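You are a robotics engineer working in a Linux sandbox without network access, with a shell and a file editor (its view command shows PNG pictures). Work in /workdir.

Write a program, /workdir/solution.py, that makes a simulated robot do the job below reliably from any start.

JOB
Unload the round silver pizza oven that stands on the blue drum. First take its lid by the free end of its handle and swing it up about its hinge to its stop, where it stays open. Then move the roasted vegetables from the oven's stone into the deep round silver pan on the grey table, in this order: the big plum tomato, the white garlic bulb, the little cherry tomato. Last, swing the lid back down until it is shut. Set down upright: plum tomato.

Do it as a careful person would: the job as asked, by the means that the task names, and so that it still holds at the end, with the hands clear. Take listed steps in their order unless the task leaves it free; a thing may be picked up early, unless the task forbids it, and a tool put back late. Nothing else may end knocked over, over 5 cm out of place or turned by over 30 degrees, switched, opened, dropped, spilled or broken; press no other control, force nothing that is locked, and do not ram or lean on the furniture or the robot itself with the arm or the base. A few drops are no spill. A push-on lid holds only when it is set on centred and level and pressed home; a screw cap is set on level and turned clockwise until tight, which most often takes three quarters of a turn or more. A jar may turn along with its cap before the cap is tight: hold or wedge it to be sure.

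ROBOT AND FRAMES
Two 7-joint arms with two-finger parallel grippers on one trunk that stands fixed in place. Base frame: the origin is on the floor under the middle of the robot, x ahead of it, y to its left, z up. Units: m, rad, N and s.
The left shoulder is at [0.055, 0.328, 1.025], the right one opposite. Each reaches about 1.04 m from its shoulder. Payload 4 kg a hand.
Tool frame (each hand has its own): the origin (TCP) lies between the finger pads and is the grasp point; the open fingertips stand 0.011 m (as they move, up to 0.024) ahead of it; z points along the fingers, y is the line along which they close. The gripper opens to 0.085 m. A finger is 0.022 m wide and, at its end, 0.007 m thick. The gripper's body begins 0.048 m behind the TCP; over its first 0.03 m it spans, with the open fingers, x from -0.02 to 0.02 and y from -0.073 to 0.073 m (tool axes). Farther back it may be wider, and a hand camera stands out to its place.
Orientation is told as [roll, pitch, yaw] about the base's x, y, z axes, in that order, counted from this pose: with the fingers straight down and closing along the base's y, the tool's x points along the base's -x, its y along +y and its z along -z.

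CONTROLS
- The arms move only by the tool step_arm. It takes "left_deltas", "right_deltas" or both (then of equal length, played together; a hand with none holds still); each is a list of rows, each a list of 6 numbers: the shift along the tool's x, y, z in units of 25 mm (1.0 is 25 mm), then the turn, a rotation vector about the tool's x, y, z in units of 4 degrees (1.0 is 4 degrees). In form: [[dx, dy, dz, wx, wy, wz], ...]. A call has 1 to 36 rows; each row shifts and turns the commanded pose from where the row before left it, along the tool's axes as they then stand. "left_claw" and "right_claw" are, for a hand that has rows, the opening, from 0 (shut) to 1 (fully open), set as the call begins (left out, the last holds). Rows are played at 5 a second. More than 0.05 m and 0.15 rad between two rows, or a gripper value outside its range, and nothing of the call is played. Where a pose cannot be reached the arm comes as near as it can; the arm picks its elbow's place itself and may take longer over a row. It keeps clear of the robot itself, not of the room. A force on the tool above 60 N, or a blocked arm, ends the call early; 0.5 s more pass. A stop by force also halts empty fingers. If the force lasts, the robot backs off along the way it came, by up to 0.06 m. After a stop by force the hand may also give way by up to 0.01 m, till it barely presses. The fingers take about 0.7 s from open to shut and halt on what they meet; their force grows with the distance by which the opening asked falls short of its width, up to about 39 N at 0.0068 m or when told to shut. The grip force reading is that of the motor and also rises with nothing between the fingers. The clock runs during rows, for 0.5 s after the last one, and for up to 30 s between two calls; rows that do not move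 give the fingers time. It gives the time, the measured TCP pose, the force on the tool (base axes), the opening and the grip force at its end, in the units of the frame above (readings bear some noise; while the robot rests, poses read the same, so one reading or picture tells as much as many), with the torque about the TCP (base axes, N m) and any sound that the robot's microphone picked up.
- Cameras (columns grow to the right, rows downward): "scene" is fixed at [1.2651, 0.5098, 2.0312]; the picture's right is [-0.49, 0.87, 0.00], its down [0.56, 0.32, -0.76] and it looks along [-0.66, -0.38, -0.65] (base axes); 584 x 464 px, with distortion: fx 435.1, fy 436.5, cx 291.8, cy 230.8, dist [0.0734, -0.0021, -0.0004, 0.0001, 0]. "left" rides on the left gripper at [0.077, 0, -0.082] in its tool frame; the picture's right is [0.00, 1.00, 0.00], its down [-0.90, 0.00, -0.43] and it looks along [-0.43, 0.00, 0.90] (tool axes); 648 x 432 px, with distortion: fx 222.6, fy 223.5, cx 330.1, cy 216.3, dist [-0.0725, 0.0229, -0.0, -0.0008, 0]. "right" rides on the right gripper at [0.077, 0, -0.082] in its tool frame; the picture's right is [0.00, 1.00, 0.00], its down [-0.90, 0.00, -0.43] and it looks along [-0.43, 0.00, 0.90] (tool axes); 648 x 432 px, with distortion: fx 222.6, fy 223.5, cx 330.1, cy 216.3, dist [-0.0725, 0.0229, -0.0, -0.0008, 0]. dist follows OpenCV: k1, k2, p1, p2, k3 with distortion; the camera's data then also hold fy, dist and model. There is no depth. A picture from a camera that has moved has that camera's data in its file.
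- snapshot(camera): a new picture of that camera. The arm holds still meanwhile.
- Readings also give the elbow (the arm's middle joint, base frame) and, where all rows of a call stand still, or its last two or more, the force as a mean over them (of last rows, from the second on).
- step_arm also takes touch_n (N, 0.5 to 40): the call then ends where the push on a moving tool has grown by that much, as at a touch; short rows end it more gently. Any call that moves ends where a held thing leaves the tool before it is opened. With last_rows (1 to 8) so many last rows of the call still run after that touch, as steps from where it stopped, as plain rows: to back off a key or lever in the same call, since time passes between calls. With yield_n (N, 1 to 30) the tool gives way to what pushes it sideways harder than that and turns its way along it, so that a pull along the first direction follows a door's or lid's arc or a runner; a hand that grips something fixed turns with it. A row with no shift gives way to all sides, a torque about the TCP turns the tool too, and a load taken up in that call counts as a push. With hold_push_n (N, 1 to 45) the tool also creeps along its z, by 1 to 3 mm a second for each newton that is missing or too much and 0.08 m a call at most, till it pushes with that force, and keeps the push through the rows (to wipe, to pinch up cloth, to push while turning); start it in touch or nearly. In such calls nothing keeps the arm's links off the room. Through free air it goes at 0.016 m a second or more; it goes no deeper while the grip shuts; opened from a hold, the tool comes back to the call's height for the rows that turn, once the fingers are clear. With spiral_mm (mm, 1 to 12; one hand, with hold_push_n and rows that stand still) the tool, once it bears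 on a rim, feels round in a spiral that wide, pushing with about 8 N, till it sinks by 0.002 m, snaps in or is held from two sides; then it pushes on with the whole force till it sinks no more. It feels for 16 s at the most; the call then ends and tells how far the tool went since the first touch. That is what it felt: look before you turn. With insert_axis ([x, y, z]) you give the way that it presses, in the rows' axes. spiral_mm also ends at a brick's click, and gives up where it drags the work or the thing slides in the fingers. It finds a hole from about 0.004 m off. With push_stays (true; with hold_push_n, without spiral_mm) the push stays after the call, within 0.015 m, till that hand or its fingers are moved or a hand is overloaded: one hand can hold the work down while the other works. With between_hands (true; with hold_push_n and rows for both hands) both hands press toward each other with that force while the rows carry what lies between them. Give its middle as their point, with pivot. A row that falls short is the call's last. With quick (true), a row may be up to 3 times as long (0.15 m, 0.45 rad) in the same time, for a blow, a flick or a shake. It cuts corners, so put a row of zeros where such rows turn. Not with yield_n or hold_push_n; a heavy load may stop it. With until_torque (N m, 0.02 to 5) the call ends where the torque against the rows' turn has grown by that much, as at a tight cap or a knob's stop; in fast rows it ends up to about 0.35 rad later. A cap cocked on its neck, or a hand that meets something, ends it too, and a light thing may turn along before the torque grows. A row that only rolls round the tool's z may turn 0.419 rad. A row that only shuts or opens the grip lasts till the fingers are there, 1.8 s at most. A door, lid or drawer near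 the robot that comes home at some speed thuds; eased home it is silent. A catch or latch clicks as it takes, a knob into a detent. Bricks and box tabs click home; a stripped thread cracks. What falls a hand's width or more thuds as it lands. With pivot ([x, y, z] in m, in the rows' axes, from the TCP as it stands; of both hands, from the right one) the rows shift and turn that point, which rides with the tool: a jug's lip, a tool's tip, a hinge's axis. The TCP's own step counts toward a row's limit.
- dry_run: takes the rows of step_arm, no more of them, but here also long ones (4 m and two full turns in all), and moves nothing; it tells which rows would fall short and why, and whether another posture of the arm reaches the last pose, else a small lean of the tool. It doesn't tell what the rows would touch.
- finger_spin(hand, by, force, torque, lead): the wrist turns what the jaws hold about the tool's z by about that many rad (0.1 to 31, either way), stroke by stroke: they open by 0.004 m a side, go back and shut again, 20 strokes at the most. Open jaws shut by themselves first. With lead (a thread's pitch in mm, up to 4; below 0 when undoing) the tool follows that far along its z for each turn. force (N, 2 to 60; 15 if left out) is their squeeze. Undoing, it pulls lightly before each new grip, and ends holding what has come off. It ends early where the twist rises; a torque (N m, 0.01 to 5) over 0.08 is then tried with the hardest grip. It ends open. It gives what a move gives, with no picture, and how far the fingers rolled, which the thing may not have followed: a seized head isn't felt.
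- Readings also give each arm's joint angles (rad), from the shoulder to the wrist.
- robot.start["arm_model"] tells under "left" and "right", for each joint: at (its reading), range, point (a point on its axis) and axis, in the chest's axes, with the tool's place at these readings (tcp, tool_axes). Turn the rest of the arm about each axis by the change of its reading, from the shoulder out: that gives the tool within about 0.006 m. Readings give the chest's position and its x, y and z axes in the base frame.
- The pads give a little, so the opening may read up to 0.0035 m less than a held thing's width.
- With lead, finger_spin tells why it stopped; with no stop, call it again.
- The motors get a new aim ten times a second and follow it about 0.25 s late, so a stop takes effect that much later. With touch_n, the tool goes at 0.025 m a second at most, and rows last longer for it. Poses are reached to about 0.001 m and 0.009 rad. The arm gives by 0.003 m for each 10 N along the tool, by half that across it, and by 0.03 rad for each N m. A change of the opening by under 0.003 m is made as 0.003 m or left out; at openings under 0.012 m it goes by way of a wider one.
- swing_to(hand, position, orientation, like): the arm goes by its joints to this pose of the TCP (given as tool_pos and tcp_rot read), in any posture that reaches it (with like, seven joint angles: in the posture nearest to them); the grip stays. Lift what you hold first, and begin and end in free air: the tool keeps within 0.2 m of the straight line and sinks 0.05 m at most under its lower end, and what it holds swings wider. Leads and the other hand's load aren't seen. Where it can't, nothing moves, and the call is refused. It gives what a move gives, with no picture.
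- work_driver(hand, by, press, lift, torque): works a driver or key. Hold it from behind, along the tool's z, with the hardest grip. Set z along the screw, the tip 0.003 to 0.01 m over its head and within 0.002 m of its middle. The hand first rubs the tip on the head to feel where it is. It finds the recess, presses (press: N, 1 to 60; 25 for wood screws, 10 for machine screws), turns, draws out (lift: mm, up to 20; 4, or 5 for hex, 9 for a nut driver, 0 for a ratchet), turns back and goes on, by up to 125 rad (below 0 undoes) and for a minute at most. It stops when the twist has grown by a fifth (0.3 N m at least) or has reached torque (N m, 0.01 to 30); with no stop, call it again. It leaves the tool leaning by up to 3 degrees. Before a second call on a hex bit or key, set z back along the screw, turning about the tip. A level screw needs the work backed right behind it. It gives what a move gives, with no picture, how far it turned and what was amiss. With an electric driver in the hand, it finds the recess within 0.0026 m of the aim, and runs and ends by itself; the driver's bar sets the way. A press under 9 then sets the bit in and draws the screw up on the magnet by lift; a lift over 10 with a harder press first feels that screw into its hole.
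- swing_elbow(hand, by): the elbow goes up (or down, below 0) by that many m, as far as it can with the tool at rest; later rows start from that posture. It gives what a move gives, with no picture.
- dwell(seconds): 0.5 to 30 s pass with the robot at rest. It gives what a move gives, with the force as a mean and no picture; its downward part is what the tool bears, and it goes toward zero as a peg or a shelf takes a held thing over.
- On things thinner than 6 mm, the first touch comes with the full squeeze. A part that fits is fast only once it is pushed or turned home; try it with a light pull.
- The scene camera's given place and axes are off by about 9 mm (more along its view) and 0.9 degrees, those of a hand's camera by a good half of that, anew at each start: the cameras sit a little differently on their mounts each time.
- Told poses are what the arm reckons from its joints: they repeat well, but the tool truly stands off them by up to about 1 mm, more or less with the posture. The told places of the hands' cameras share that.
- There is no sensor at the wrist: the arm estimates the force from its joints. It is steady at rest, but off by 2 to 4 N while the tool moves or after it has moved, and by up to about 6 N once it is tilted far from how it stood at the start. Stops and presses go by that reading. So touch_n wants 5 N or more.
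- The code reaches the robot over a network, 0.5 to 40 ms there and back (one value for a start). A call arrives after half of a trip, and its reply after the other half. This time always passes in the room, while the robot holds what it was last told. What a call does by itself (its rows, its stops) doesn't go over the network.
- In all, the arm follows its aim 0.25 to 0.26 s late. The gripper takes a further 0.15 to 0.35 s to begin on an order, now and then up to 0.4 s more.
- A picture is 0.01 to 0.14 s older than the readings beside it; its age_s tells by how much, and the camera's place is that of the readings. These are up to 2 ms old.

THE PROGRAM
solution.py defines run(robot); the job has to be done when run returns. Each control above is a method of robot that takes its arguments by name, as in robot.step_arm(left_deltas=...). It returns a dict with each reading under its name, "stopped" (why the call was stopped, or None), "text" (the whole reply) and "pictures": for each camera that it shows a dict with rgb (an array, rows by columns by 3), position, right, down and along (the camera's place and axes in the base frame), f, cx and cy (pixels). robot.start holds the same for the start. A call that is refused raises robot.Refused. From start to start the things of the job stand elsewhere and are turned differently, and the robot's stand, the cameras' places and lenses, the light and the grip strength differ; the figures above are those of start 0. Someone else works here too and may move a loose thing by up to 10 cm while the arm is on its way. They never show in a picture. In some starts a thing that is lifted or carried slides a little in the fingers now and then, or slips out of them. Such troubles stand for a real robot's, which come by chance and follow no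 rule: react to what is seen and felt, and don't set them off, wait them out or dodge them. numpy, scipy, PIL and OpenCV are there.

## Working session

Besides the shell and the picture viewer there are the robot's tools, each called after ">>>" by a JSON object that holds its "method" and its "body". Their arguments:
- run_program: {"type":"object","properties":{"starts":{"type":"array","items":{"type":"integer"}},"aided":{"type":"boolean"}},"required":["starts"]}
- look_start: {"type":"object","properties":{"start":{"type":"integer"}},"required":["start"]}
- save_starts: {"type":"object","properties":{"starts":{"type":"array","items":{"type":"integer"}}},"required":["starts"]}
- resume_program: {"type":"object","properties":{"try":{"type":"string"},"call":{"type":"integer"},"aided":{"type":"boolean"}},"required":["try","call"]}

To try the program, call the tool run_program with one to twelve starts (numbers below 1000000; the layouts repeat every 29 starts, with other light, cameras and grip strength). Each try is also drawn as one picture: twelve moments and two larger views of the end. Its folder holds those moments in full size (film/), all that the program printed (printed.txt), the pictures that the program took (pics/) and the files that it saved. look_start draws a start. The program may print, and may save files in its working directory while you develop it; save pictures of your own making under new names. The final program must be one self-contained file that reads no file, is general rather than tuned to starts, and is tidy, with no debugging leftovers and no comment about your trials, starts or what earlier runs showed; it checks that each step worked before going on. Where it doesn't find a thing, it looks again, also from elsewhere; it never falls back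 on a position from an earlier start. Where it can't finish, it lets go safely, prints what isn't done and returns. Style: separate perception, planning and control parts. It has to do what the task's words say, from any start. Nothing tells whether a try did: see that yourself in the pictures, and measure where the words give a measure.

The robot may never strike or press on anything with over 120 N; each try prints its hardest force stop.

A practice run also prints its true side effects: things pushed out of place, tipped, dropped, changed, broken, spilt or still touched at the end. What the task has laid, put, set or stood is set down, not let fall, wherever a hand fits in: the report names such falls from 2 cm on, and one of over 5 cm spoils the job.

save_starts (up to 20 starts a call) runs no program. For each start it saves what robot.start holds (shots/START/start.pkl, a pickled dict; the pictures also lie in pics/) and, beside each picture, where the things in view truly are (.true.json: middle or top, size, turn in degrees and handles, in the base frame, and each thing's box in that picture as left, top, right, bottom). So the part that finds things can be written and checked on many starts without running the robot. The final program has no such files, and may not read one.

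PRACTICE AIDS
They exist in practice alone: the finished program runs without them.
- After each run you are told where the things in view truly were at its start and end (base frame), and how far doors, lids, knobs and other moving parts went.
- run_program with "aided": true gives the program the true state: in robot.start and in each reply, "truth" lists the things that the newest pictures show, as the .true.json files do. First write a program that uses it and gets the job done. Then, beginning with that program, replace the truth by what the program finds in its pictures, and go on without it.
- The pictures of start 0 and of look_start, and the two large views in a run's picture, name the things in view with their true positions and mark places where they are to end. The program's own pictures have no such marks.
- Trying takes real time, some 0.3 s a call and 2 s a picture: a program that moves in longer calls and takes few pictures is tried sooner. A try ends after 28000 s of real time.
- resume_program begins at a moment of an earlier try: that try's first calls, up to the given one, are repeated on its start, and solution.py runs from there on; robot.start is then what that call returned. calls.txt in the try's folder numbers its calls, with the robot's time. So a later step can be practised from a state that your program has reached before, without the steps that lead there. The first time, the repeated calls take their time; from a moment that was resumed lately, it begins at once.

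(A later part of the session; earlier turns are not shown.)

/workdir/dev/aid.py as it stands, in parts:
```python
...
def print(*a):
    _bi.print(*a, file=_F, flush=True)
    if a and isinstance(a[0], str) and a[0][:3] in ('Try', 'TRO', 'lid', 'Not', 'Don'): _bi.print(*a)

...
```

```bash
cd /workdir/dev; cat p3_plan.py | sed -n 330,580p
```

```text
        ease = reduce(np.minimum, [room, (self.arm.slack(joints) - 0.11) / 0.25, (agility - 0.008) / 0.05, 1.0])
        return np.minimum(ease, np.maximum(1.5 - miss / 0.001, -1 - 20 * miss))

    # ---- searching among motions of the tool ----

    def hand_ease(self, stages):
        """The ease of each alternative as far as the hand's poses alone tell it."""
        ease = 1.0
        for stage in stages:
            wrist = np.linalg.norm(backed(stage.pose, WRIST_BACK)[0] - self.arm.shoulder, axis=1)
            room = self.clearances(hand_centres(*stage.pose, stage.gap), stage.world) / AMPLE[ON_HAND]
            ease = reduce(np.minimum, [ease, room.min(axis=1), (WRIST_REACH - wrist) / 0.03])
        return ease

    def follow(self, stages, joints):
        """The least ease and the greatest lack of strength (N) along each alternative, begun in these postures."""
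        ease, lack = np.ones(len(joints)), np.maximum(stages[0].load - self.arm.lift(joints), 0.0)
        for before, stage in zip(stages, stages[1:]):
            swinging = stage.world.lid_angle != before.world.lid_angle
            for pose in [stage.pose] if swinging else glide(before.pose, stage.pose, 0.055, 0.2):
                joints, miss, agility = self.arm.solve(joints, pose, 2)
                ease = np.minimum(ease, self.ease(joints, miss, agility, stage))
            lack = np.maximum(lack, stage.load - self.arm.lift(joints))
        return ease, lack

    def can_begin(self, plan):
        """Whether the arm stands at the plan's start, in a posture that serves about as well as its own."""
        position, axes, _, _ = self.arm.forward(self.joints[None])
        ease, lack = self.follow(plan.stages, np.array([self.joints, plan.joints]))
        return (np.linalg.norm(position[0] - plan.poses[0][0]) < 0.012
                and np.linalg.norm(rotation_between(axes[0], plan.poses[0][1])) < 0.05
                and ease[0] > 0.7 * LEAST_EASE and lack[0] < max(lack[1] + 0.7, 2.0))

    def search(self, build, low, high, from_here=False, posture_cost=None):
        """Good plans among the alternatives, the best first.

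        build(choices) gives the stages and the costs for rows of choices between `low` and `high`.
        With `from_here` the first stage is where the tool stands; else any posture may begin.
        """
        low, high = np.array(low, float), np.array(high, float)

        def varied(choices, spread, times):
            changes = self.random.normal(0.0, spread, (times,) + choices.shape) * (high - low)
            changes[0] = 0.0
            return np.clip(choices + changes, low, high).reshape(-1, len(low))

        choices = self.random.uniform(low, high, (600 if from_here else 2500, len(low)))
        for spread, times in ((0.1, 10), (0.04, 6), (0.0, 1))[2 * from_here:]:
            stages, costs = build(choices)
            costs = costs + strain(self.hand_ease(stages[from_here:])) + 0.7 * self.random.random(len(costs))
            choices = varied(choices[np.argsort(costs)[:120]], spread, times)
        joints = np.tile(self.joints, (len(choices), 1))
        if not from_here:
            joints = np.concatenate([joints, joints + self.random.normal(0.0, 0.6, joints.shape),
                                     self.random.uniform(self.arm.low, self.arm.high, (5 * len(joints), 7))])
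            choices = np.tile(choices, (7, 1))
        for rounds, spread in ((25, 0.04), (6, 0.015), (6, None)):
            stages, costs = build(choices)
            ease = 1.0
            if not from_here:
                joints, miss, agility = self.arm.solve(joints, stages[0].pose, rounds, 0.2)
                ease = self.ease(joints, miss, agility, stages[0]) - ~self.allowed(joints)
            onward, lack = self.follow(stages, joints)
            ease = np.minimum(ease, onward)
            costs = costs + strain(ease) + 0.2 * lack + 0.03 * lack ** 2 + np.abs(joints - self.joints) @ TRAVEL_COST
            costs = costs + (posture_cost(joints) if posture_cost else 0.0)
            best = np.argsort(costs)[:30]
            if spread is not None:
                choices = varied(choices[best], spread, 8)
                nudges = self.random.normal(0.0, 0.0 if from_here else 5 * spread, (len(choices), 7))
                nudges[:len(best)] = 0.0
                joints = np.tile(joints[best], (8, 1)) + nudges
        return [Plan(self.arm.side, joints[i], [stage.only(i) for stage in stages], costs[i], ease[i])
                for i in best if ease[i] > LEAST_EASE and costs[i] < RULED_OUT]

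    # ---- the motions of the job ----

    def look(self, world, target, distances, rises, facing=None):
        """Poses from which the hand's camera sees the target, at best from the side `facing`."""
        wary = replace(world, doubt=world.doubt + 0.02)

        def build(choices):
            distance, rise, around, roll = choices.T
            outward = heading(around) * np.cos(rise)[:, None] + np.outer(np.sin(rise), UP)
            eyes = target + outward * distance[:, None]
            axes = turn(outward, roll) @ frame(-outward, -UP) @ turn([1, 0, 0], -0.15) @ CAMERA_AXES.T
            costs = 2 * RULED_OUT * ~world.in_sight(eyes, target)
            return ([Stage((eyes - axes @ CAMERA_PLACE, axes), FULL_GAP, wary)],
                    costs + (0.0 if facing is None else 1 - heading(around) @ facing))

        return self.search(build, *zip(distances, rises, FULL_TURN, FULL_TURN))

    def rest(self, world):
        """Poses near the shoulder, away from the oven, the lid's sweep and the pan."""
        wary = replace(world, doubt=world.doubt + 0.04)
        outward = np.array([1.0, np.sign(self.arm.shoulder[1]), 1.0])

        def crowding(centres):
            return 3.0 * np.maximum(0.5 - self.aloofness(centres, world), 0.0)

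        def build(choices):
            pose = (self.arm.shoulder + choices[:, :3] * outward,
                    frame(level(choices[:, 3:5], -1.0), heading(choices[:, 5])))
            return ([Stage(pose, FULL_GAP, replace(wary, lid_angle=angle)) for angle in np.linspace(0, LID_STOP, 4)],
                    crowding(hand_centres(*pose, FULL_GAP)))

        return self.search(build, *zip((-0.2, 0.3), (-0.1, 0.35), (0.1, 0.45), (-0.5, 0.5), (-0.5, 0.5), FULL_TURN),
                           posture_cost=lambda joints: crowding(self.arm.centres(joints, FULL_GAP)))

    def aloofness(self, centres, world):
        """How far spheres keep from the space in which the other arm may have to work."""
        other = self.arm.shoulder * [1, -1, 1]
        places = [world.oven.centre, world.oven.point(HANDLE_END), world.table_middle()]
        return reduce(np.minimum, [segment_distance(level(centres, 0.0), level(other, 0.0), level(place, 0.0))
                                   for place in places]).min(axis=-1)

    def back_off(self, world, pose, gap, length=0.07):
        """The straight move that best leads the arm out of a tight place, or None."""
        ways = unit(np.concatenate([[UP, -pose[1][:, 2]], self.random.normal(size=(80, 3))]))
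        joints = np.tile(self.joints, (len(ways), 1))
        start = self.arm_clearances(joints[:1], gap, world)
        worst = np.zeros(len(ways))
        for distance in np.linspace(0.0, length, 5)[1:]:
            joints, miss, _ = self.arm.solve(joints, (pose[0] + distance * ways, pose[1]), 3, 0.1)
            clear = self.arm_clearances(joints, gap, world)
            worst = np.minimum(worst, (clear - np.minimum(start, 0.02)).min(axis=1) - miss)
        gain = np.minimum(clear.min(axis=1), 0.07) - start.min() + 10 * worst + 0.01 * ways[:, 2]
        return (pose[0] + length * ways[np.argmax(gain)], pose[1]) if gain.max() > 0 else None

    def swing_lid(self, world, end):
        """Approach the handle, swing the lid to the angle `end` and draw back.

        The fingers close across the handle, at best with one of them under it. The handle may
        turn between the pads where the arm can't follow it otherwise.
        """
        oven = world.oven
        along = oven.axes @ unit(HANDLE_END - HANDLE_ROOT)
        angles = np.linspace(world.lid_angle, end, int(abs(end - world.lid_angle) / np.radians(6.0)) + 2)
        load = LID_LOAD if end > 0 else LID_LOAD / 2

        def build(choices):
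            roll, roll_slip, first_pitch, last_pitch = choices.T
            end_on = np.maximum(np.abs(first_pitch), np.abs(last_pitch)) < np.radians(58.0)
            pivot = np.where(end_on, 0.018, 0.002)[:, None]
            stages, costs = [], 1.5 * np.abs(roll_slip) + np.where(end_on, 1.0, 2.0) * np.abs(last_pitch - first_pitch)
            for angle, share in zip(angles, np.linspace(0.0, 1.0, len(angles))):
                closing = turn(along, roll + share * roll_slip) @ oven.hinge_axis
                fingers = turn(closing, first_pitch + share * (last_pitch - first_pitch)) @ -along
                axes = turn(oven.hinge_axis, angle) @ frame(fingers, closing)
                stages.append(Stage((oven.lid_point(HANDLE_GRIP, angle) - pivot * axes[..., 2], axes), HANDLE_GAP,
                                    replace(world, lid_angle=angle, pan=None), load))
                costs = costs + 0.5 * (1 - np.abs(closing[:, 2])) / len(angles)
            return [replace(stages[0], pose=backed(stages[0].pose, STAND_OFF)), *stages,
                    replace(stages[-1], pose=backed(stages[-1].pose, STAND_OFF))], costs

        return self.search(build, *zip(FULL_TURN, (-1.1, 1.1), (-2.0, 2.0), (-2.0, 2.0)))

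    def transfer(self, world, thing):
        """Hover over a vegetable, take it, lift it, carry it over the pan, set it down, draw back.

        The fingers close level, and the hand leans so that its camera looks from above.
        """
        kind, world = thing.kind, world.without(thing.kind)
        ground = thing.centre[2] - kind.waist

        def build(choices):
            tilt, around = choices[:, :2].T
            fingers = heading(around) * np.sin(tilt)[:, None] - np.outer(np.cos(tilt), UP)
            axes = frame(fingers, heading(around - np.pi / 2))
            offset = grip_offset(kind, axes)
            grip = (thing.centre - (axes @ offset[..., None])[..., 0], axes)
            lifted = (grip[0] + (CARRY_RISE + max(PAN_RIM_HEIGHT - ground, 0.0)) * UP, axes)
            stages, costs = delivery(world, thing, lifted, offset, choices[:, 2:])
            return ([Stage(pose, kind.opening, world) for pose in (backed(grip, STAND_OFF), grip, lifted)] + stages,
                    costs + 0.5 * tilt ** 2)

        return self.search(build, *zip((-0.25, 1.35), FULL_TURN, *DELIVERY_RANGES))

    def set_down(self, world, thing, pose):
        """From the tool's pose now: carry the held vegetable over the pan, set it down, draw back."""
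        world = world.without(thing.kind)

        def build(choices):
            here = (np.tile(pose[0], (len(choices), 1)), np.tile(pose[1], (len(choices), 1, 1)))
            stages, costs = delivery(world, thing, here, (thing.centre - pose[0]) @ pose[1], choices)
            return ([Stage(here, 2 * thing.kind.radius, world)] + stages,
                    costs + 2 * flat_distance(here[0], stages[0].pose[0]))

        return self.search(build, *zip(*DELIVERY_RANGES), from_here=True)

    # ---- motions of the joints ----

    def route(self, world, goal, berth):
        """Postures that lead to the goal by straight moves of the joints, or None.

        The arm keeps `berth` off everything, or less near an end that is tighter than that.
        """
        ends = np.array([self.joints, goal])
        at_ends = self.arm_clearances(ends, FULL_GAP, world)
        at_ends = np.minimum(at_ends, np.maximum(at_ends.min(axis=1, keepdims=True), 0.016)) - 0.004

        def free(a, b):
            joints = np.linspace(a, b, int(np.abs(a - b).max() / 0.04) + 2)
            needed = (at_ends + berth * np.abs(joints[:, None] - ends).max(axis=2, keepdims=True)).min(axis=1)
            return (np.all(self.allowed(joints))
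                    and np.all(self.arm_clearances(joints, FULL_GAP, world) > np.minimum(needed, berth)))

        if free(*ends):
            return list(ends)
        trees = [[[end]] for end in ends]
        for attempt in range(1000):
            grown, other = trees[attempt % 2], trees[1 - attempt % 2]
            aim = np.clip(ends[0] + self.random.random() * (ends[1] - ends[0])
                          + self.random.normal(0.0, self.random.choice([0.5, 1.0, 2.0]), 7),
                          self.arm.low + 0.2, self.arm.high - 0.2)
            branch = min(grown, key=lambda way: np.linalg.norm(way[-1] - aim))
            bud = branch[-1] + unit(aim - branch[-1]) * min(self.random.uniform(0.2, 1.0),
                                                            np.linalg.norm(aim - branch[-1]))
            if not free(branch[-1], bud):
                continue
            grown.append(branch + [bud])
            facing = min(other, key=lambda way: np.linalg.norm(way[-1] - bud))
            if free(facing[-1], bud):
                return shortened((grown[-1] + facing[::-1])[::1 if attempt % 2 == 0 else -1], free)
        return None

    def hop(self, goal, longest=0.9):
        """The next posture towards the goal, so near that the tool's way there is nearly straight."""
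        way = goal - self.joints
        for count in range(int(np.abs(way).max() / longest) + 1, 30):
            tool = self.arm.forward(np.linspace(self.joints, self.joints + way / count, 9))[0]
            if (tool[:, 2].min() > min(tool[0, 2], tool[-1, 2]) - 0.025
                    and np.linalg.norm(tool - np.linspace(tool[0], tool[-1], 9), axis=1).max() < 0.1):
                break
        return self.joints + way / count


def shortened(way, free):
    """The way without the postures that can be left out."""
    kept, index = [way[0]], 0
    while index < len(way) - 1:
        index = next(i for i in range(len(way) - 1, index, -1) if i == index + 1 or free(way[index], way[i]))
        kept.append(way[index])
    return kept
```

```bash
cd /workdir; ls runs | tail -20; for d in runs/02[3-9]* runs/03*; do [ -f $d/printed.txt ] && { echo == $d; cut -c1-150 $d/printed.txt | head -45; }; done 2>/dev/null | head -190
```

```text
015_start9
016_start3
017_start3
018_start3
018_start32
018_start9
019_start32
019_start4
020_start2
020_start5
021_start10
021_start5
021_start6
021_start8
022_start10
022_start11
023_start11
024_start11
025_start11
026_start11
== runs/023_start11
px (np.float64(58.25), np.float64(59.5), [69.1, 67.5])
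0.0295 0.0295/0.2 0.0295/0.1 px (np.float64(58.5), np.float64(59.75), [69.5, 67.4]) 
0.029 0.0288/0.4 0.0288/0.0 px (np.float64(58.25), np.float64(59.75), [68.6, 67.1]) 
0.0285 0.0288/0.0 0.0288/0.1 px (np.float64(58.25), np.float64(59.5), [68.9, 67.0]) 
0.028 0.0281/0.7 0.0281/0.6 px (np.float64(58.75), np.float64(59.25), [67.8, 66.6]) 
0.0275 0.0284/0.6 0.0284/0.4 px (np.float64(58.5), np.float64(59.25), [67.8, 66.7]) 
0.027 0.0328/1.8 STOP 0.0272/0.1 px (np.float64(55.75), np.float64(59.0), [68.3, 66.2]) time: 330.1
left_tool_pos: [0.1651, 0.6418, 1.2332]
left_tcp_rot: [-0.269, -0.354, 1.571]
left_contact_force: [-0.6, 0.8, -1.7]
left_mean force: [-0.52, 0.84, -1.69]
left_wrist_torque: [0.05, 0.01, -0.07]
left_finger_gap: 0.0848
left_grasp_force: 0.0
left_joint angles: [0.403, -0.66, 0.684, 1.564, 0
0.0265 0.0268/1.5 0.0268/0.9 px (np.float64(55.25), np.float64(59.0), [68.0, 66.2]) 
0.026 0.0259/0.2 STOP 0.0259/0.3 px (np.float64(53.25), np.float64(59.0), [68.4, 65.7]) time: 339.5
left_tool_pos: [0.1651, 0.6418, 1.2332]
left_tcp_rot: [-0.269, -0.354, 1.571]
left_contact_force: [-0.4, 0.9, -1.7]
left_mean force: [-0.48, 0.82, -1.69]
left_wrist_torque: [0.05, 0.03, -0.07]
left_finger_gap: 0.0848
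left_grasp_force: 0.1
left_joint angles: [0.403, -0.66, 0.684, 1.564, 0
0.0255 0.0259/0.4 0.0259/0.1 px (np.float64(53.0), np.float64(59.0), [67.9, 65.6]) 
0.025 0.0256/1.0 0.0256/1.3 px (np.float64(53.0), np.float64(58.75), [68.0, 65.5]) 
== runs/024_start11
px 58.5
['stopped', 'text', 'every row is in reach', 'pictures'] every row is in reach
0.028 306.8 308.3:0.0288/0.8 309.4:0.0288/0.5 310.4:0.0288/0.4 311.4:0.0288/0.2 312.4:0.0288/0.3 313.5:0.0288/0.0 px 58.25
0.0275 317.0 318.5:0.0284/0.5 319.6:0.0284/0.4 320.6:0.0284/0.2 321.6:0.0284/0.1 322.6:0.0284/0.1 323.7:0.0284/0.6 px 58.25
0.027 327.0 328.3:0.0281/1.5 329.4:0.0281/1.2 330.4:0.0281/0.9 331.4:0.0281/1.2 332.5:0.0281/0.7 333.5:0.0281/0.9 px 58.5
0.0265 336.8 338.3:0.0275/2.0 339.4:0.0275/2.7 340.4:0.0275/2.1 341.4:0.0275/2.5 342.5:0.0275/2.6 343.5:0.0275/1.8 px 58.25
0.026 346.8 348.3:0.0268/4.0 349.4:0.0272/4.2 350.4:0.0272/4.4 351.4:0.0272/4.1 352.5:0.0272/4.5 353.5:0.0272/4.5 px 58.25
== runs/025_start11
px 58.5
move 0.0275 306.4 307.9:0.0272/3.9 308.9:0.0272/3.5
move 0.027 310.7 312.0:0.0275/2.2 313.0:0.0275/1.3
move 0.0268 314.8 316.1:0.0275/1.8 317.1:0.0275/2.2
move 0.0265 318.9 320.2:0.0275/2.7 321.2:0.0275/2.5
move 0.0272 322.9 324.3:0.0281/1.5 325.3:0.0281/2.2
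move 0.027 327.0 328.2:0.0275/1.8 329.2:0.0275/1.3
move 0.0266 330.9 332.1:0.0275/1.9 333.1:0.0275/2.1
move 0.0262 334.8 336.4:0.0256/20.9 337.4:0.0265/0.1
move 0.027 339.3 340.7:0.0272/0.2 341.7:0.0272/0.2
move 0.0274 343.4 344.8:0.0272/0.0 345.8:0.0272/0.1
move 0.0265 347.3 348.4:0.0265/0.6 349.5:0.0265/0.7
move 0.027 351.2 352.4:0.0275/0.1 353.4:0.0275/0.1
px 53.75
zero 0.0275 356.3 358.0:0.0275/0.0 359.1:0.0275/0.1
zero 0.027 360.8 362.5:0.0275/0.0 363.6:0.0275/0.1
zero 0.0268 365.5 367.0:0.0268/0.4 368.0:0.0268/0.0
zero 0.0265 369.8 371.5:0.0268/0.3 372.6:0.0268/0.6
zero 0.0272 374.3 376.0:0.0275/0.1 377.0:0.0275/0.1
zero 0.027 378.6 380.3:0.0268/0.1 381.3:0.0268/0.0
zero 0.0266 382.9 384.4:0.0268/0.1 385.4:0.0268/0.0
zero 0.0262 387.2 388.9:0.0265/0.5 389.9:0.0265/0.9
zero 0.027 391.7 393.4:0.0272/0.0 394.4:0.0272/0.1
zero 0.0274 396.2 397.9:0.0272/0.0 398.9:0.0272/0.0
zero 0.0265 400.9 402.6:0.0265/0.9 403.6:0.0265/0.6
zero 0.027 405.4 406.9:0.0272/0.1 407.9:0.0272/0.2
px 53.75
== runs/026_start11
px 58.5
0.025 307.0:0.0272/4.3 308.0:0.0272/4.5
0.025 312.2:0.0268/5.4 313.2:0.0268/5.3
0.025 317.6:0.034/1.1 318.6:0.0265/3.7
0.025 321.9:0.0259/2.2 322.9:0.0259/2.2
0.025 326.4:0.0259/2.8 327.4:0.0259/2.1
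0.025 331.2:0.0281/0.1 STOP stopped in row 3 (right hand): the held thing left the tool; the commanded pose is now the measured one 332.3:0.0252/0.0 p
0.025 336.2:0.0252/0.0 337.2:0.0252/0.0
0.025 340.5:0.0256/0.3 341.5:0.0252/0.2
0.025 345.0:0.0252/0.2 346.0:0.0252/0.0
0.025 349.5:0.0252/0.1 350.5:0.0252/0.2
0.025 353.9:0.0256/0.0 355.0:0.0256/0.1
0.025 358.4:0.0256/0.1 359.5:0.0256/0.0
0.025 362.9:0.0256/0.0 364.0:0.0256/0.1
0.025 367.4:0.0256/0.0 368.5:0.0256/0.1
0.025 372.1:0.0252/0.6 373.2:0.0252/1.2
0.025 376.6:0.0252/0.4 377.7:0.0252/0.4
0.0254 380.9:0.0256/0.5 382.0:0.0256/0.8
0.0254 385.2:0.0256/0.0 386.3:0.0256/1.1
0.0254 389.7:0.0256/0.2 390.8:0.0256/0.8
0.0254 394.4:0.0259/0.1 395.4:0.0259/0.1
0.0254 398.9:0.0259/0.5 399.9:0.0259/0.1
0.0254 403.2:0.0259/0.1 404.2:0.0259/0.0
0.0245 407.9:0.0248/1.2 STOP stopped in row 3 (right hand): the held thing left the tool; the commanded pose is now the measured one 409.0:0.0252/0.7 
0.024 412.3:0.0248/1.0 413.3:0.0248/0.8 px 51.0
0.0235 417.4:0.0245/0.8 STOP stopped in row 3 (right hand): the held thing left the tool; the commanded pose is now the measured one 418.4:0.0245/0.7 
0.023 422.3:0.0239/0.9 STOP stopped in row 3 (right hand): the held thing left the tool; the commanded pose is now the measured one 423.3:0.0236/1.3 p
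0.0225 427.3:0.0236/2.5 428.4:0.0236/1.9 px 49.25
0.022 432.2:0.0232/2.6 STOP stopped in row 3 (right hand): the held thing left the tool; the commanded pose is now the measured one 433.3:0.0232/2.2 p
0.021 437.0:0.0229/3.5 438.0:0.0229/3.3 px 48.75
0.02 442.2:0.022/7.3 443.3:0.022/8.0 px 48.5
```

```bash
cd /workdir/dev; grep -n "def \|^class \|DBG" p2_percep.py; sed -n '/^def find_held/,$p' p2_percep.py
```

```text
23:DBG, DBG2 = [], []
26:class View:
29:    def __init__(self, picture, gap=None):
43:    def placed(self, position, axes):
48:    def corrected(self, mount):
53:    def on_hand(self, mount):
66:    def redrawn(self, centre, reach, pixel, axes=LOOKING_DOWN):
80:    def without(self, outline):
88:    def depth(self, points):
91:    def project(self, points):
102:    def rays(self, pixels):
109:    def at_height(self, pixels, height):
113:    def shows(self, points, margin=3):
119:def pick(image, pixels):
126:def sample(image, pixels):
132:def normals_of(pixels):
138:def edge_field(view, blur, spread=0.01, faint=0.3):
146:def edge_agreement(edges, pixels):
153:def edge_votes(view, edges, curves):
159:def nearest_edges(view, pixels, normals, reach, signed):
174:def fit_edges(model, guess, spread, reaches, signed=False):
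192:        def misses(parameters):
196:        def residuals(parameters):
206:def support(counts, least=1):
214:def circle(centre, radius, height, count=120, start=0.0, sweep=2 * np.pi):
219:def near_arc(centre, radius, height, eye, count):
226:def dome_outline(centre, eye, count):
244:def cylinder_outline(start, end, radius, eye, count=24):
260:def handle_outline(oven, angle, eye):
265:def label_outline(oven, scale=1.0):
271:def shut_lid_outline(centre, eye, count=60):
278:def calibrate_mount(views):
295:    def model(mount):
304:def colour_maps(view):
312:def best_places(places, scores, apart, count):
322:def floor_grid(middle, reach, step):
327:def lid_scores(view, centres, blur):
337:    def mean(image, points):
345:def facing_scores(view, centre, yaws):
371:def spot_oven(view):
389:def oven_outlines(oven, angle, eye):
400:def lid_support(counts):
406:def find_shut_oven(views, guess):
408:    def model(place):
419:    DBG[:] = lid, handle
423:def find_handle_shift(view, oven, angle):
425:    def model(shift):
434:    DBG[:] = support(counts, 60),
438:def find_lid_angle(views, oven, expected):
440:    def model(values):
461:    DBG[:] = evidence,
465:def climb(score, starts, axes, steps):
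477:def from_above(view, oven, centre, reach, pixel):
488:def find_pan(view, oven, guess, reach):
494:    def rings(centres):
498:    def scorer(blur):
507:    DBG[:] = *(votes.sum(axis=1) / np.maximum(shown.sum(axis=1), 1)), shown.mean()
513:def body_outline(kind, centre, eye, scale=1.0, stem=UP, count=32):
523:def tomato_scorer(view, kind, least):
528:    def score(centres):
537:def garlic_scorer(view, kind, least):
549:    def score(centres):
555:        def contrast(image):
567:def scorer_for(view, kind, least):
571:def find_on_ground(above, kind, ground):
582:def with_stem(view, kind, centre):
591:    DBG[:] = leafy.sum(), np.mean(visible[ways[:, 2] > 0.93])
599:def find_vegetables(view, oven, ground, kinds):
607:        DBG2.append((kind, score, centre))
614:def find_held(view, kind, pose, offset):
620:    def score(centres):
629:    def model(shift):
633:    DBG2.append((kind, support(counts), centre))
def find_held(view, kind, pose, offset):
    """The vegetable between the fingers; `offset` is where it is thought to be, in the tool frame."""
    expected = pose[0] + pose[1] @ offset
    close = view.redrawn(expected, 0.07, 0.0012, frame(expected - view.position, view.axes[:, 1]))
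    likeness = scorer_for(close, kind, 0.5)

    def score(centres):
        return likeness(centres) - 6 * np.linalg.norm(centres - expected, axis=1)

    between = pose[1][:, [0, 2, 1]]
    centres = expected + floor_grid(np.zeros(3), 0.021, 0.003) @ between.T
    fit, centre = climb(score, centres[np.argsort(-score(centres))[:3]], between, (0.001, 0.0004))
    if fit < 0.4:
        return with_stem(view, kind, expected)

    def model(shift):
        return [(view, body_outline(kind, centre + between @ shift, view.position, count=96))]

    shift, counts = fit_edges(model, np.zeros(3), [0.003, 0.003, 0.001], (4, 3, 2))
    DBG2.append((kind, support(counts), centre))
    return with_stem(view, kind, centre + between @ shift if support(counts) > 0.6 else centre)
```

```bash
cd /workdir; grep -h "step_arm [a-z]* 3 0\.48" runs/0{1,2}*/log.txt | awk '{for(i=1;i<=NF;i++) if($i=="gap") print $5, $(i+1), $(i+2)}' | sort | uniq -c | head -40; echo; grep -h -B1 "step_arm [a-z]* 3 0\.31" runs/0{1,2}*/log.txt | awk '{for(i=1;i<=NF;i++) {if($i=="gap") g=$(i+1)" "$(i+2); if($i=="t") t=$(i+1)}; if ($5 ~ /^0\.31/) print g, t-p; p=t}' | head -40; echo; grep -h -B1 "step_arm [a-z]* 3 0\.48" runs/0{1,2}*/log.txt | head -5 | cut -c1-200
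```

```text
      1 0.4823529411764706 0.0407 0.0
      1 0.4823529411764706 0.0412 0.1
      1 0.4823529411764706 0.0422 7.8
      1 0.4823529411764706 0.0425 7.2
      1 0.4823529411764706 0.0427 6.4
      1 0.4823529411764706 0.0427 6.5
      1 0.4823529411764706 0.0427 6.9
      1 0.4823529411764706 0.0428 6.7
      1 0.4823529411764706 0.0428 7.3
      1 0.4823529411764706 0.0429 6.5
      1 0.4823529411764706 0.0429 6.6
      1 0.4823529411764706 0.0429 7.3
      1 0.4823529411764706 0.0432 5.5
      1 0.4823529411764706 0.0435 5.7

0.0281 4.0 189
0.0288 3.1 -22.7
0.0281 4.2 56.7
0.0269 0.1 -20
0.0269 0.4 21.6
0.0271 1.2 22.6
0.0278 3.2 182
0.0276 2.0 -264.1
0.0281 4.0 2.8
0.0281 4.6 11.5
0.0285 4.8 44.4
0.0263 0.0 1.8
0.0289 6.2 30.2
0.0284 3.9 -9
0.0268 0.1 1.5
0.0295 0.0 48
0.0268 0.1 31
0.0272 0.0 24.9

   seen [('plum tomato', [0.804, 0.023, 1.068]), ('garlic bulb', [0.726, 0.161, 1.07]), ('cherry tomato', [0.741, 0.057, 1.058])] [0.897, -0.252, 0.92]
68 step_arm right 3 0.4823529411764706 p [0.803 0.022 1.07 ] lag [-0.7  0.7 -0.1] F [-0.3 -0.8  0.4] gap 0.0427 6.4 lift 6.8 t 123.8  
--
   seen [('plum tomato', [0.485, -0.236, 1.068])] [0.512, 0.217, 0.92]
53 step_arm right 3 0.4823529411764706 p [ 0.485 -0.236  1.069] lag [-1.  -0.1  1.4] F [-2.1 -0.7 -0.6] gap 0.0435 5.7 lift 47.0 t 102.8  
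```

```bash
cd /workdir; cat > dev/e7.py <<'E'
import numpy as np, cv2, time
def width(robot,h):
    p=robot.snapshot(camera=h)['pictures'][h]; im=np.asarray(p['rgb']).astype(np.float32)[200:340,260:400]
    im=cv2.resize(im,None,fx=4,fy=4,interpolation=cv2.INTER_CUBIC); m=(im[...,0]+4)>1.7*(im[...,1]+4)
    n,l,s,c=cv2.connectedComponentsWithStats(m.astype(np.uint8)); i=1+np.argmax(s[1:,4]); return float(s[i,2]/4)
def grip(robot,h,w,rows=3,row=(0,)*6):
    return robot.step_arm(**{h+'_deltas':[list(row)]*rows,h+'_claw':min(w/0.085,1)})
def show(r,h): return f"{r[h+'_finger_gap']}/{r[h+'_grasp_force']}"+(' STOP' if r['stopped'] else '')
def run(robot):
    h='right'; px=px0=width(robot,h); print('px',px); s=1
    for n in range(45):
        v='BCD'[n%3]; w=0.0262-max(px0-px-0.4,0)*0.00058
        if v=='B': grip(robot,h,0.085)
        if v=='C': grip(robot,h,w+0.006)
        t=robot.dwell(seconds=0.5)['time']
        if v=='D': s=-s; r=grip(robot,h,w,1,(0,0,0.004*s,0,0,0))
        else: r=grip(robot,h,w)
        out=[show(r,h),show(robot.dwell(seconds=0.5),h),show(robot.dwell(seconds=0.5),h)]; grip(robot,h,0.06)
        px=width(robot,h); print(v,round(w,4),round(r['time']-t,1),*out,px)
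        if px<42: break
E
cp dev/e7.py solution.py
```

```text
(no output)
```

>>> {"method": "resume_program", "body": {"try": "022_start11", "call": 157, "aided": true}}

```text
start 11: the program ran to its end; ended at 665 s after 301 calls; force stops 0; side effects: cherry tomato broken; plum tomato was dropped, not set down; picture: runs/027_start11/film.png
truly, at the start (base frame, m): pizza oven lid middle [0.615, -0.189, 1.183], turned to -0.0 degrees (shut 0.0, open 58.0); deep pizza pan middle [0.596, 0.27, 0.92], turned -154.0 degrees; oven gas knob middle [0.532, -0.561, 0.949], turned to -0.0 degrees (shut 0.0, open 180.0); crumpled paper towel middle [0.615, -0.468, 0.872], its own corners [[0.564, -0.435, 0.869], [0.557, -0.486, 0.869], [0.665, -0.502, 0.869], [0.673, -0.451, 0.868]], 99% lying open; slicer carriage middle [0.634, 0.564, 1.09], slid to 0.0 (shut 0.0, open 0.13); slicer gauge plate middle [0.58, 0.683, 1.069], slid to 0.0 (shut 0.0, open 0.008); slicer food pusher middle [0.664, 0.633, 1.102], slid to -0.0 (shut 0.0, open 0.15)
truly, at the end (base frame, m): pizza oven lid middle [0.748, -0.367, 1.366], turned to 57.8 degrees (shut 0.0, open 58.0); plum tomato middle [0.568, 0.248, 0.933]; deep pizza pan middle [0.596, 0.27, 0.92], turned -154.0 degrees; garlic bulb middle [0.627, 0.328, 0.935], turned 36.0 degrees; cherry tomato middle [0.755, -0.265, 1.057], turned 14.0 degrees; shortening tub middle [1.085, -0.345, 1.168], turned -120.0 degrees; yeast jar middle [1.052, -0.068, 1.115], turned -30.0 degrees; annatto jar middle [1.052, -0.068, 1.246], turned -120.0 degrees; black padded pouch middle [1.019, 0.081, 1.067]; slicer gauge plate middle [0.58, 0.683, 1.069], slid to 0.0 (shut 0.0, open 0.008)
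truly, parts that move: pizza oven lid turns from 0 (shut) to 58 (open) degrees: -0 at the start, -0 to 57.8 on the way, 57.8 at the end; oven gas knob turns from 0 (shut) to 180 (open) degrees: -0 at the start, -0 to -0 on the way, -0 at the end; slicer carriage slides from 0 (shut) to 130 (open) mm: 0 at the start, 0 to 0 on the way, 0 at the end; slicer gauge plate slides from 0 (shut) to 8 (open) mm: 0 at the start, 0 to 0 on the way, 0 at the end; slicer food pusher slides from 0 (shut) to 150 (open) mm: -0 at the start, -0 to -0 on the way, -0 at the end
px 58.5
B 0.0262 1.9 0.0275/2.4 0.0275/2.4 0.0275/2.3 58.5
C 0.0262 1.6 0.0275/2.4 0.0275/2.6 0.0275/2.5 58.5
D 0.0262 1.4 0.0275/2.9 0.0275/3.2 0.0275/3.0 58.25
B 0.0262 1.9 0.0275/2.9 0.0275/3.2 0.0275/2.7 58.25
C 0.0262 1.6 0.0275/3.0 0.0275/2.7 0.0275/2.7 58.25
D 0.0262 1.6 0.0275/2.8 0.0275/2.5 0.0275/2.8 58.5
B 0.0262 1.9 0.0272/4.2 0.0272/4.3 0.0272/3.6 58.25
C 0.0262 2.3 0.0281/0.7 STOP 0.0268/0.6 0.0268/0.7 54.25
D 0.024 1.3 0.0256/4.0 0.0256/3.1 0.0256/2.6 53.75
B 0.0237 2.2 0.0256/3.3 0.0256/3.2 0.0256/3.7 54.25
C 0.024 1.5 0.0252/4.4 0.0252/4.5 0.0252/3.5 53.25
D 0.0234 1.3 0.0252/9.2 0.0223/20.4 0.0239/0.8 50.0
B 0.0215 2.8 0.0229/6.4 STOP 0.0212/21.5 0.0223/9.5 47.75
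C 0.0202 1.3 0.022/6.1 0.022/5.3 0.022/6.3 47.5
D 0.0201 1.6 0.022/5.9 0.022/6.5 0.022/6.3 47.75
B 0.0202 2.1 0.0223/4.5 0.0223/3.8 0.0223/4.1 47.5
C 0.0201 2.0 0.022/5.3 0.022/5.2 0.022/4.8 47.5
D 0.0201 1.7 0.022/6.6 0.022/6.6 0.022/6.6 47.25
B 0.0199 2.8 0.022/5.9 0.022/5.5 0.022/5.9 47.5
C 0.0201 1.8 0.022/5.8 0.022/4.8 0.022/5.3 47.25
D 0.0199 2.0 0.022/5.5 0.022/5.7 0.022/5.4 47.25
B 0.0199 2.7 0.022/5.6 0.022/5.0 0.022/5.7 47.5
C 0.0201 2.2 0.022/4.9 0.022/5.2 0.022/5.9 47.0
D 0.0198 2.1 0.022/5.4 0.022/6.0 0.022/5.6 47.5
B 0.0201 2.1 0.022/6.8 0.022/6.1 0.022/5.5 47.75
C 0.0202 1.5 0.022/5.8 0.022/6.2 0.022/6.0 47.0
D 0.0198 2.0 0.0216/7.5 0.0216/7.5 0.022/7.8 47.25
B 0.0199 2.4 0.022/5.9 0.022/6.0 0.022/5.3 47.25
C 0.0199 2.3 0.022/5.6 0.022/5.4 0.022/5.7 47.0
D 0.0198 2.3 0.0216/7.6 0.0216/8.1 0.0216/8.0 47.25
B 0.0199 2.6 0.022/5.2 0.022/6.2 0.022/5.3 47.25
C 0.0199 1.8 0.022/5.6 0.022/6.1 0.022/5.5 47.5
D 0.0201 1.9 0.022/5.5 0.022/6.0 0.022/5.3 47.25
B 0.0199 2.7 0.022/7.1 0.022/7.0 0.022/7.1 47.0
C 0.0198 2.3 0.022/6.3 0.022/5.8 0.022/6.0 47.0
D 0.0198 2.0 0.022/6.1 0.022/6.2 0.022/6.2 47.0
B 0.0198 2.1 0.022/6.2 0.022/6.3 0.022/6.7 46.75
C 0.0196 1.3 0.022/7.1 0.022/6.0 0.022/6.8 47.25
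D 0.0199 1.8 0.022/7.2 0.022/6.1 0.022/7.4 47.0
B 0.0198 2.7 0.022/5.7 0.022/5.7 0.022/5.7 47.5
C 0.0201 2.2 0.022/5.7 0.022/5.4 0.022/5.7 47.0
D 0.0198 1.9 0.022/6.8 0.022/6.5 0.022/7.4 47.25
B 0.0199 2.8 0.022/5.4 0.022/5.4 0.022/5.5 47.25
C 0.0199 1.9 0.022/6.0 0.022/5.7 0.022/6.0 47.0
D 0.0198 2.5 0.0216/7.7 0.0216/7.4 0.0216/7.8 47.0
```

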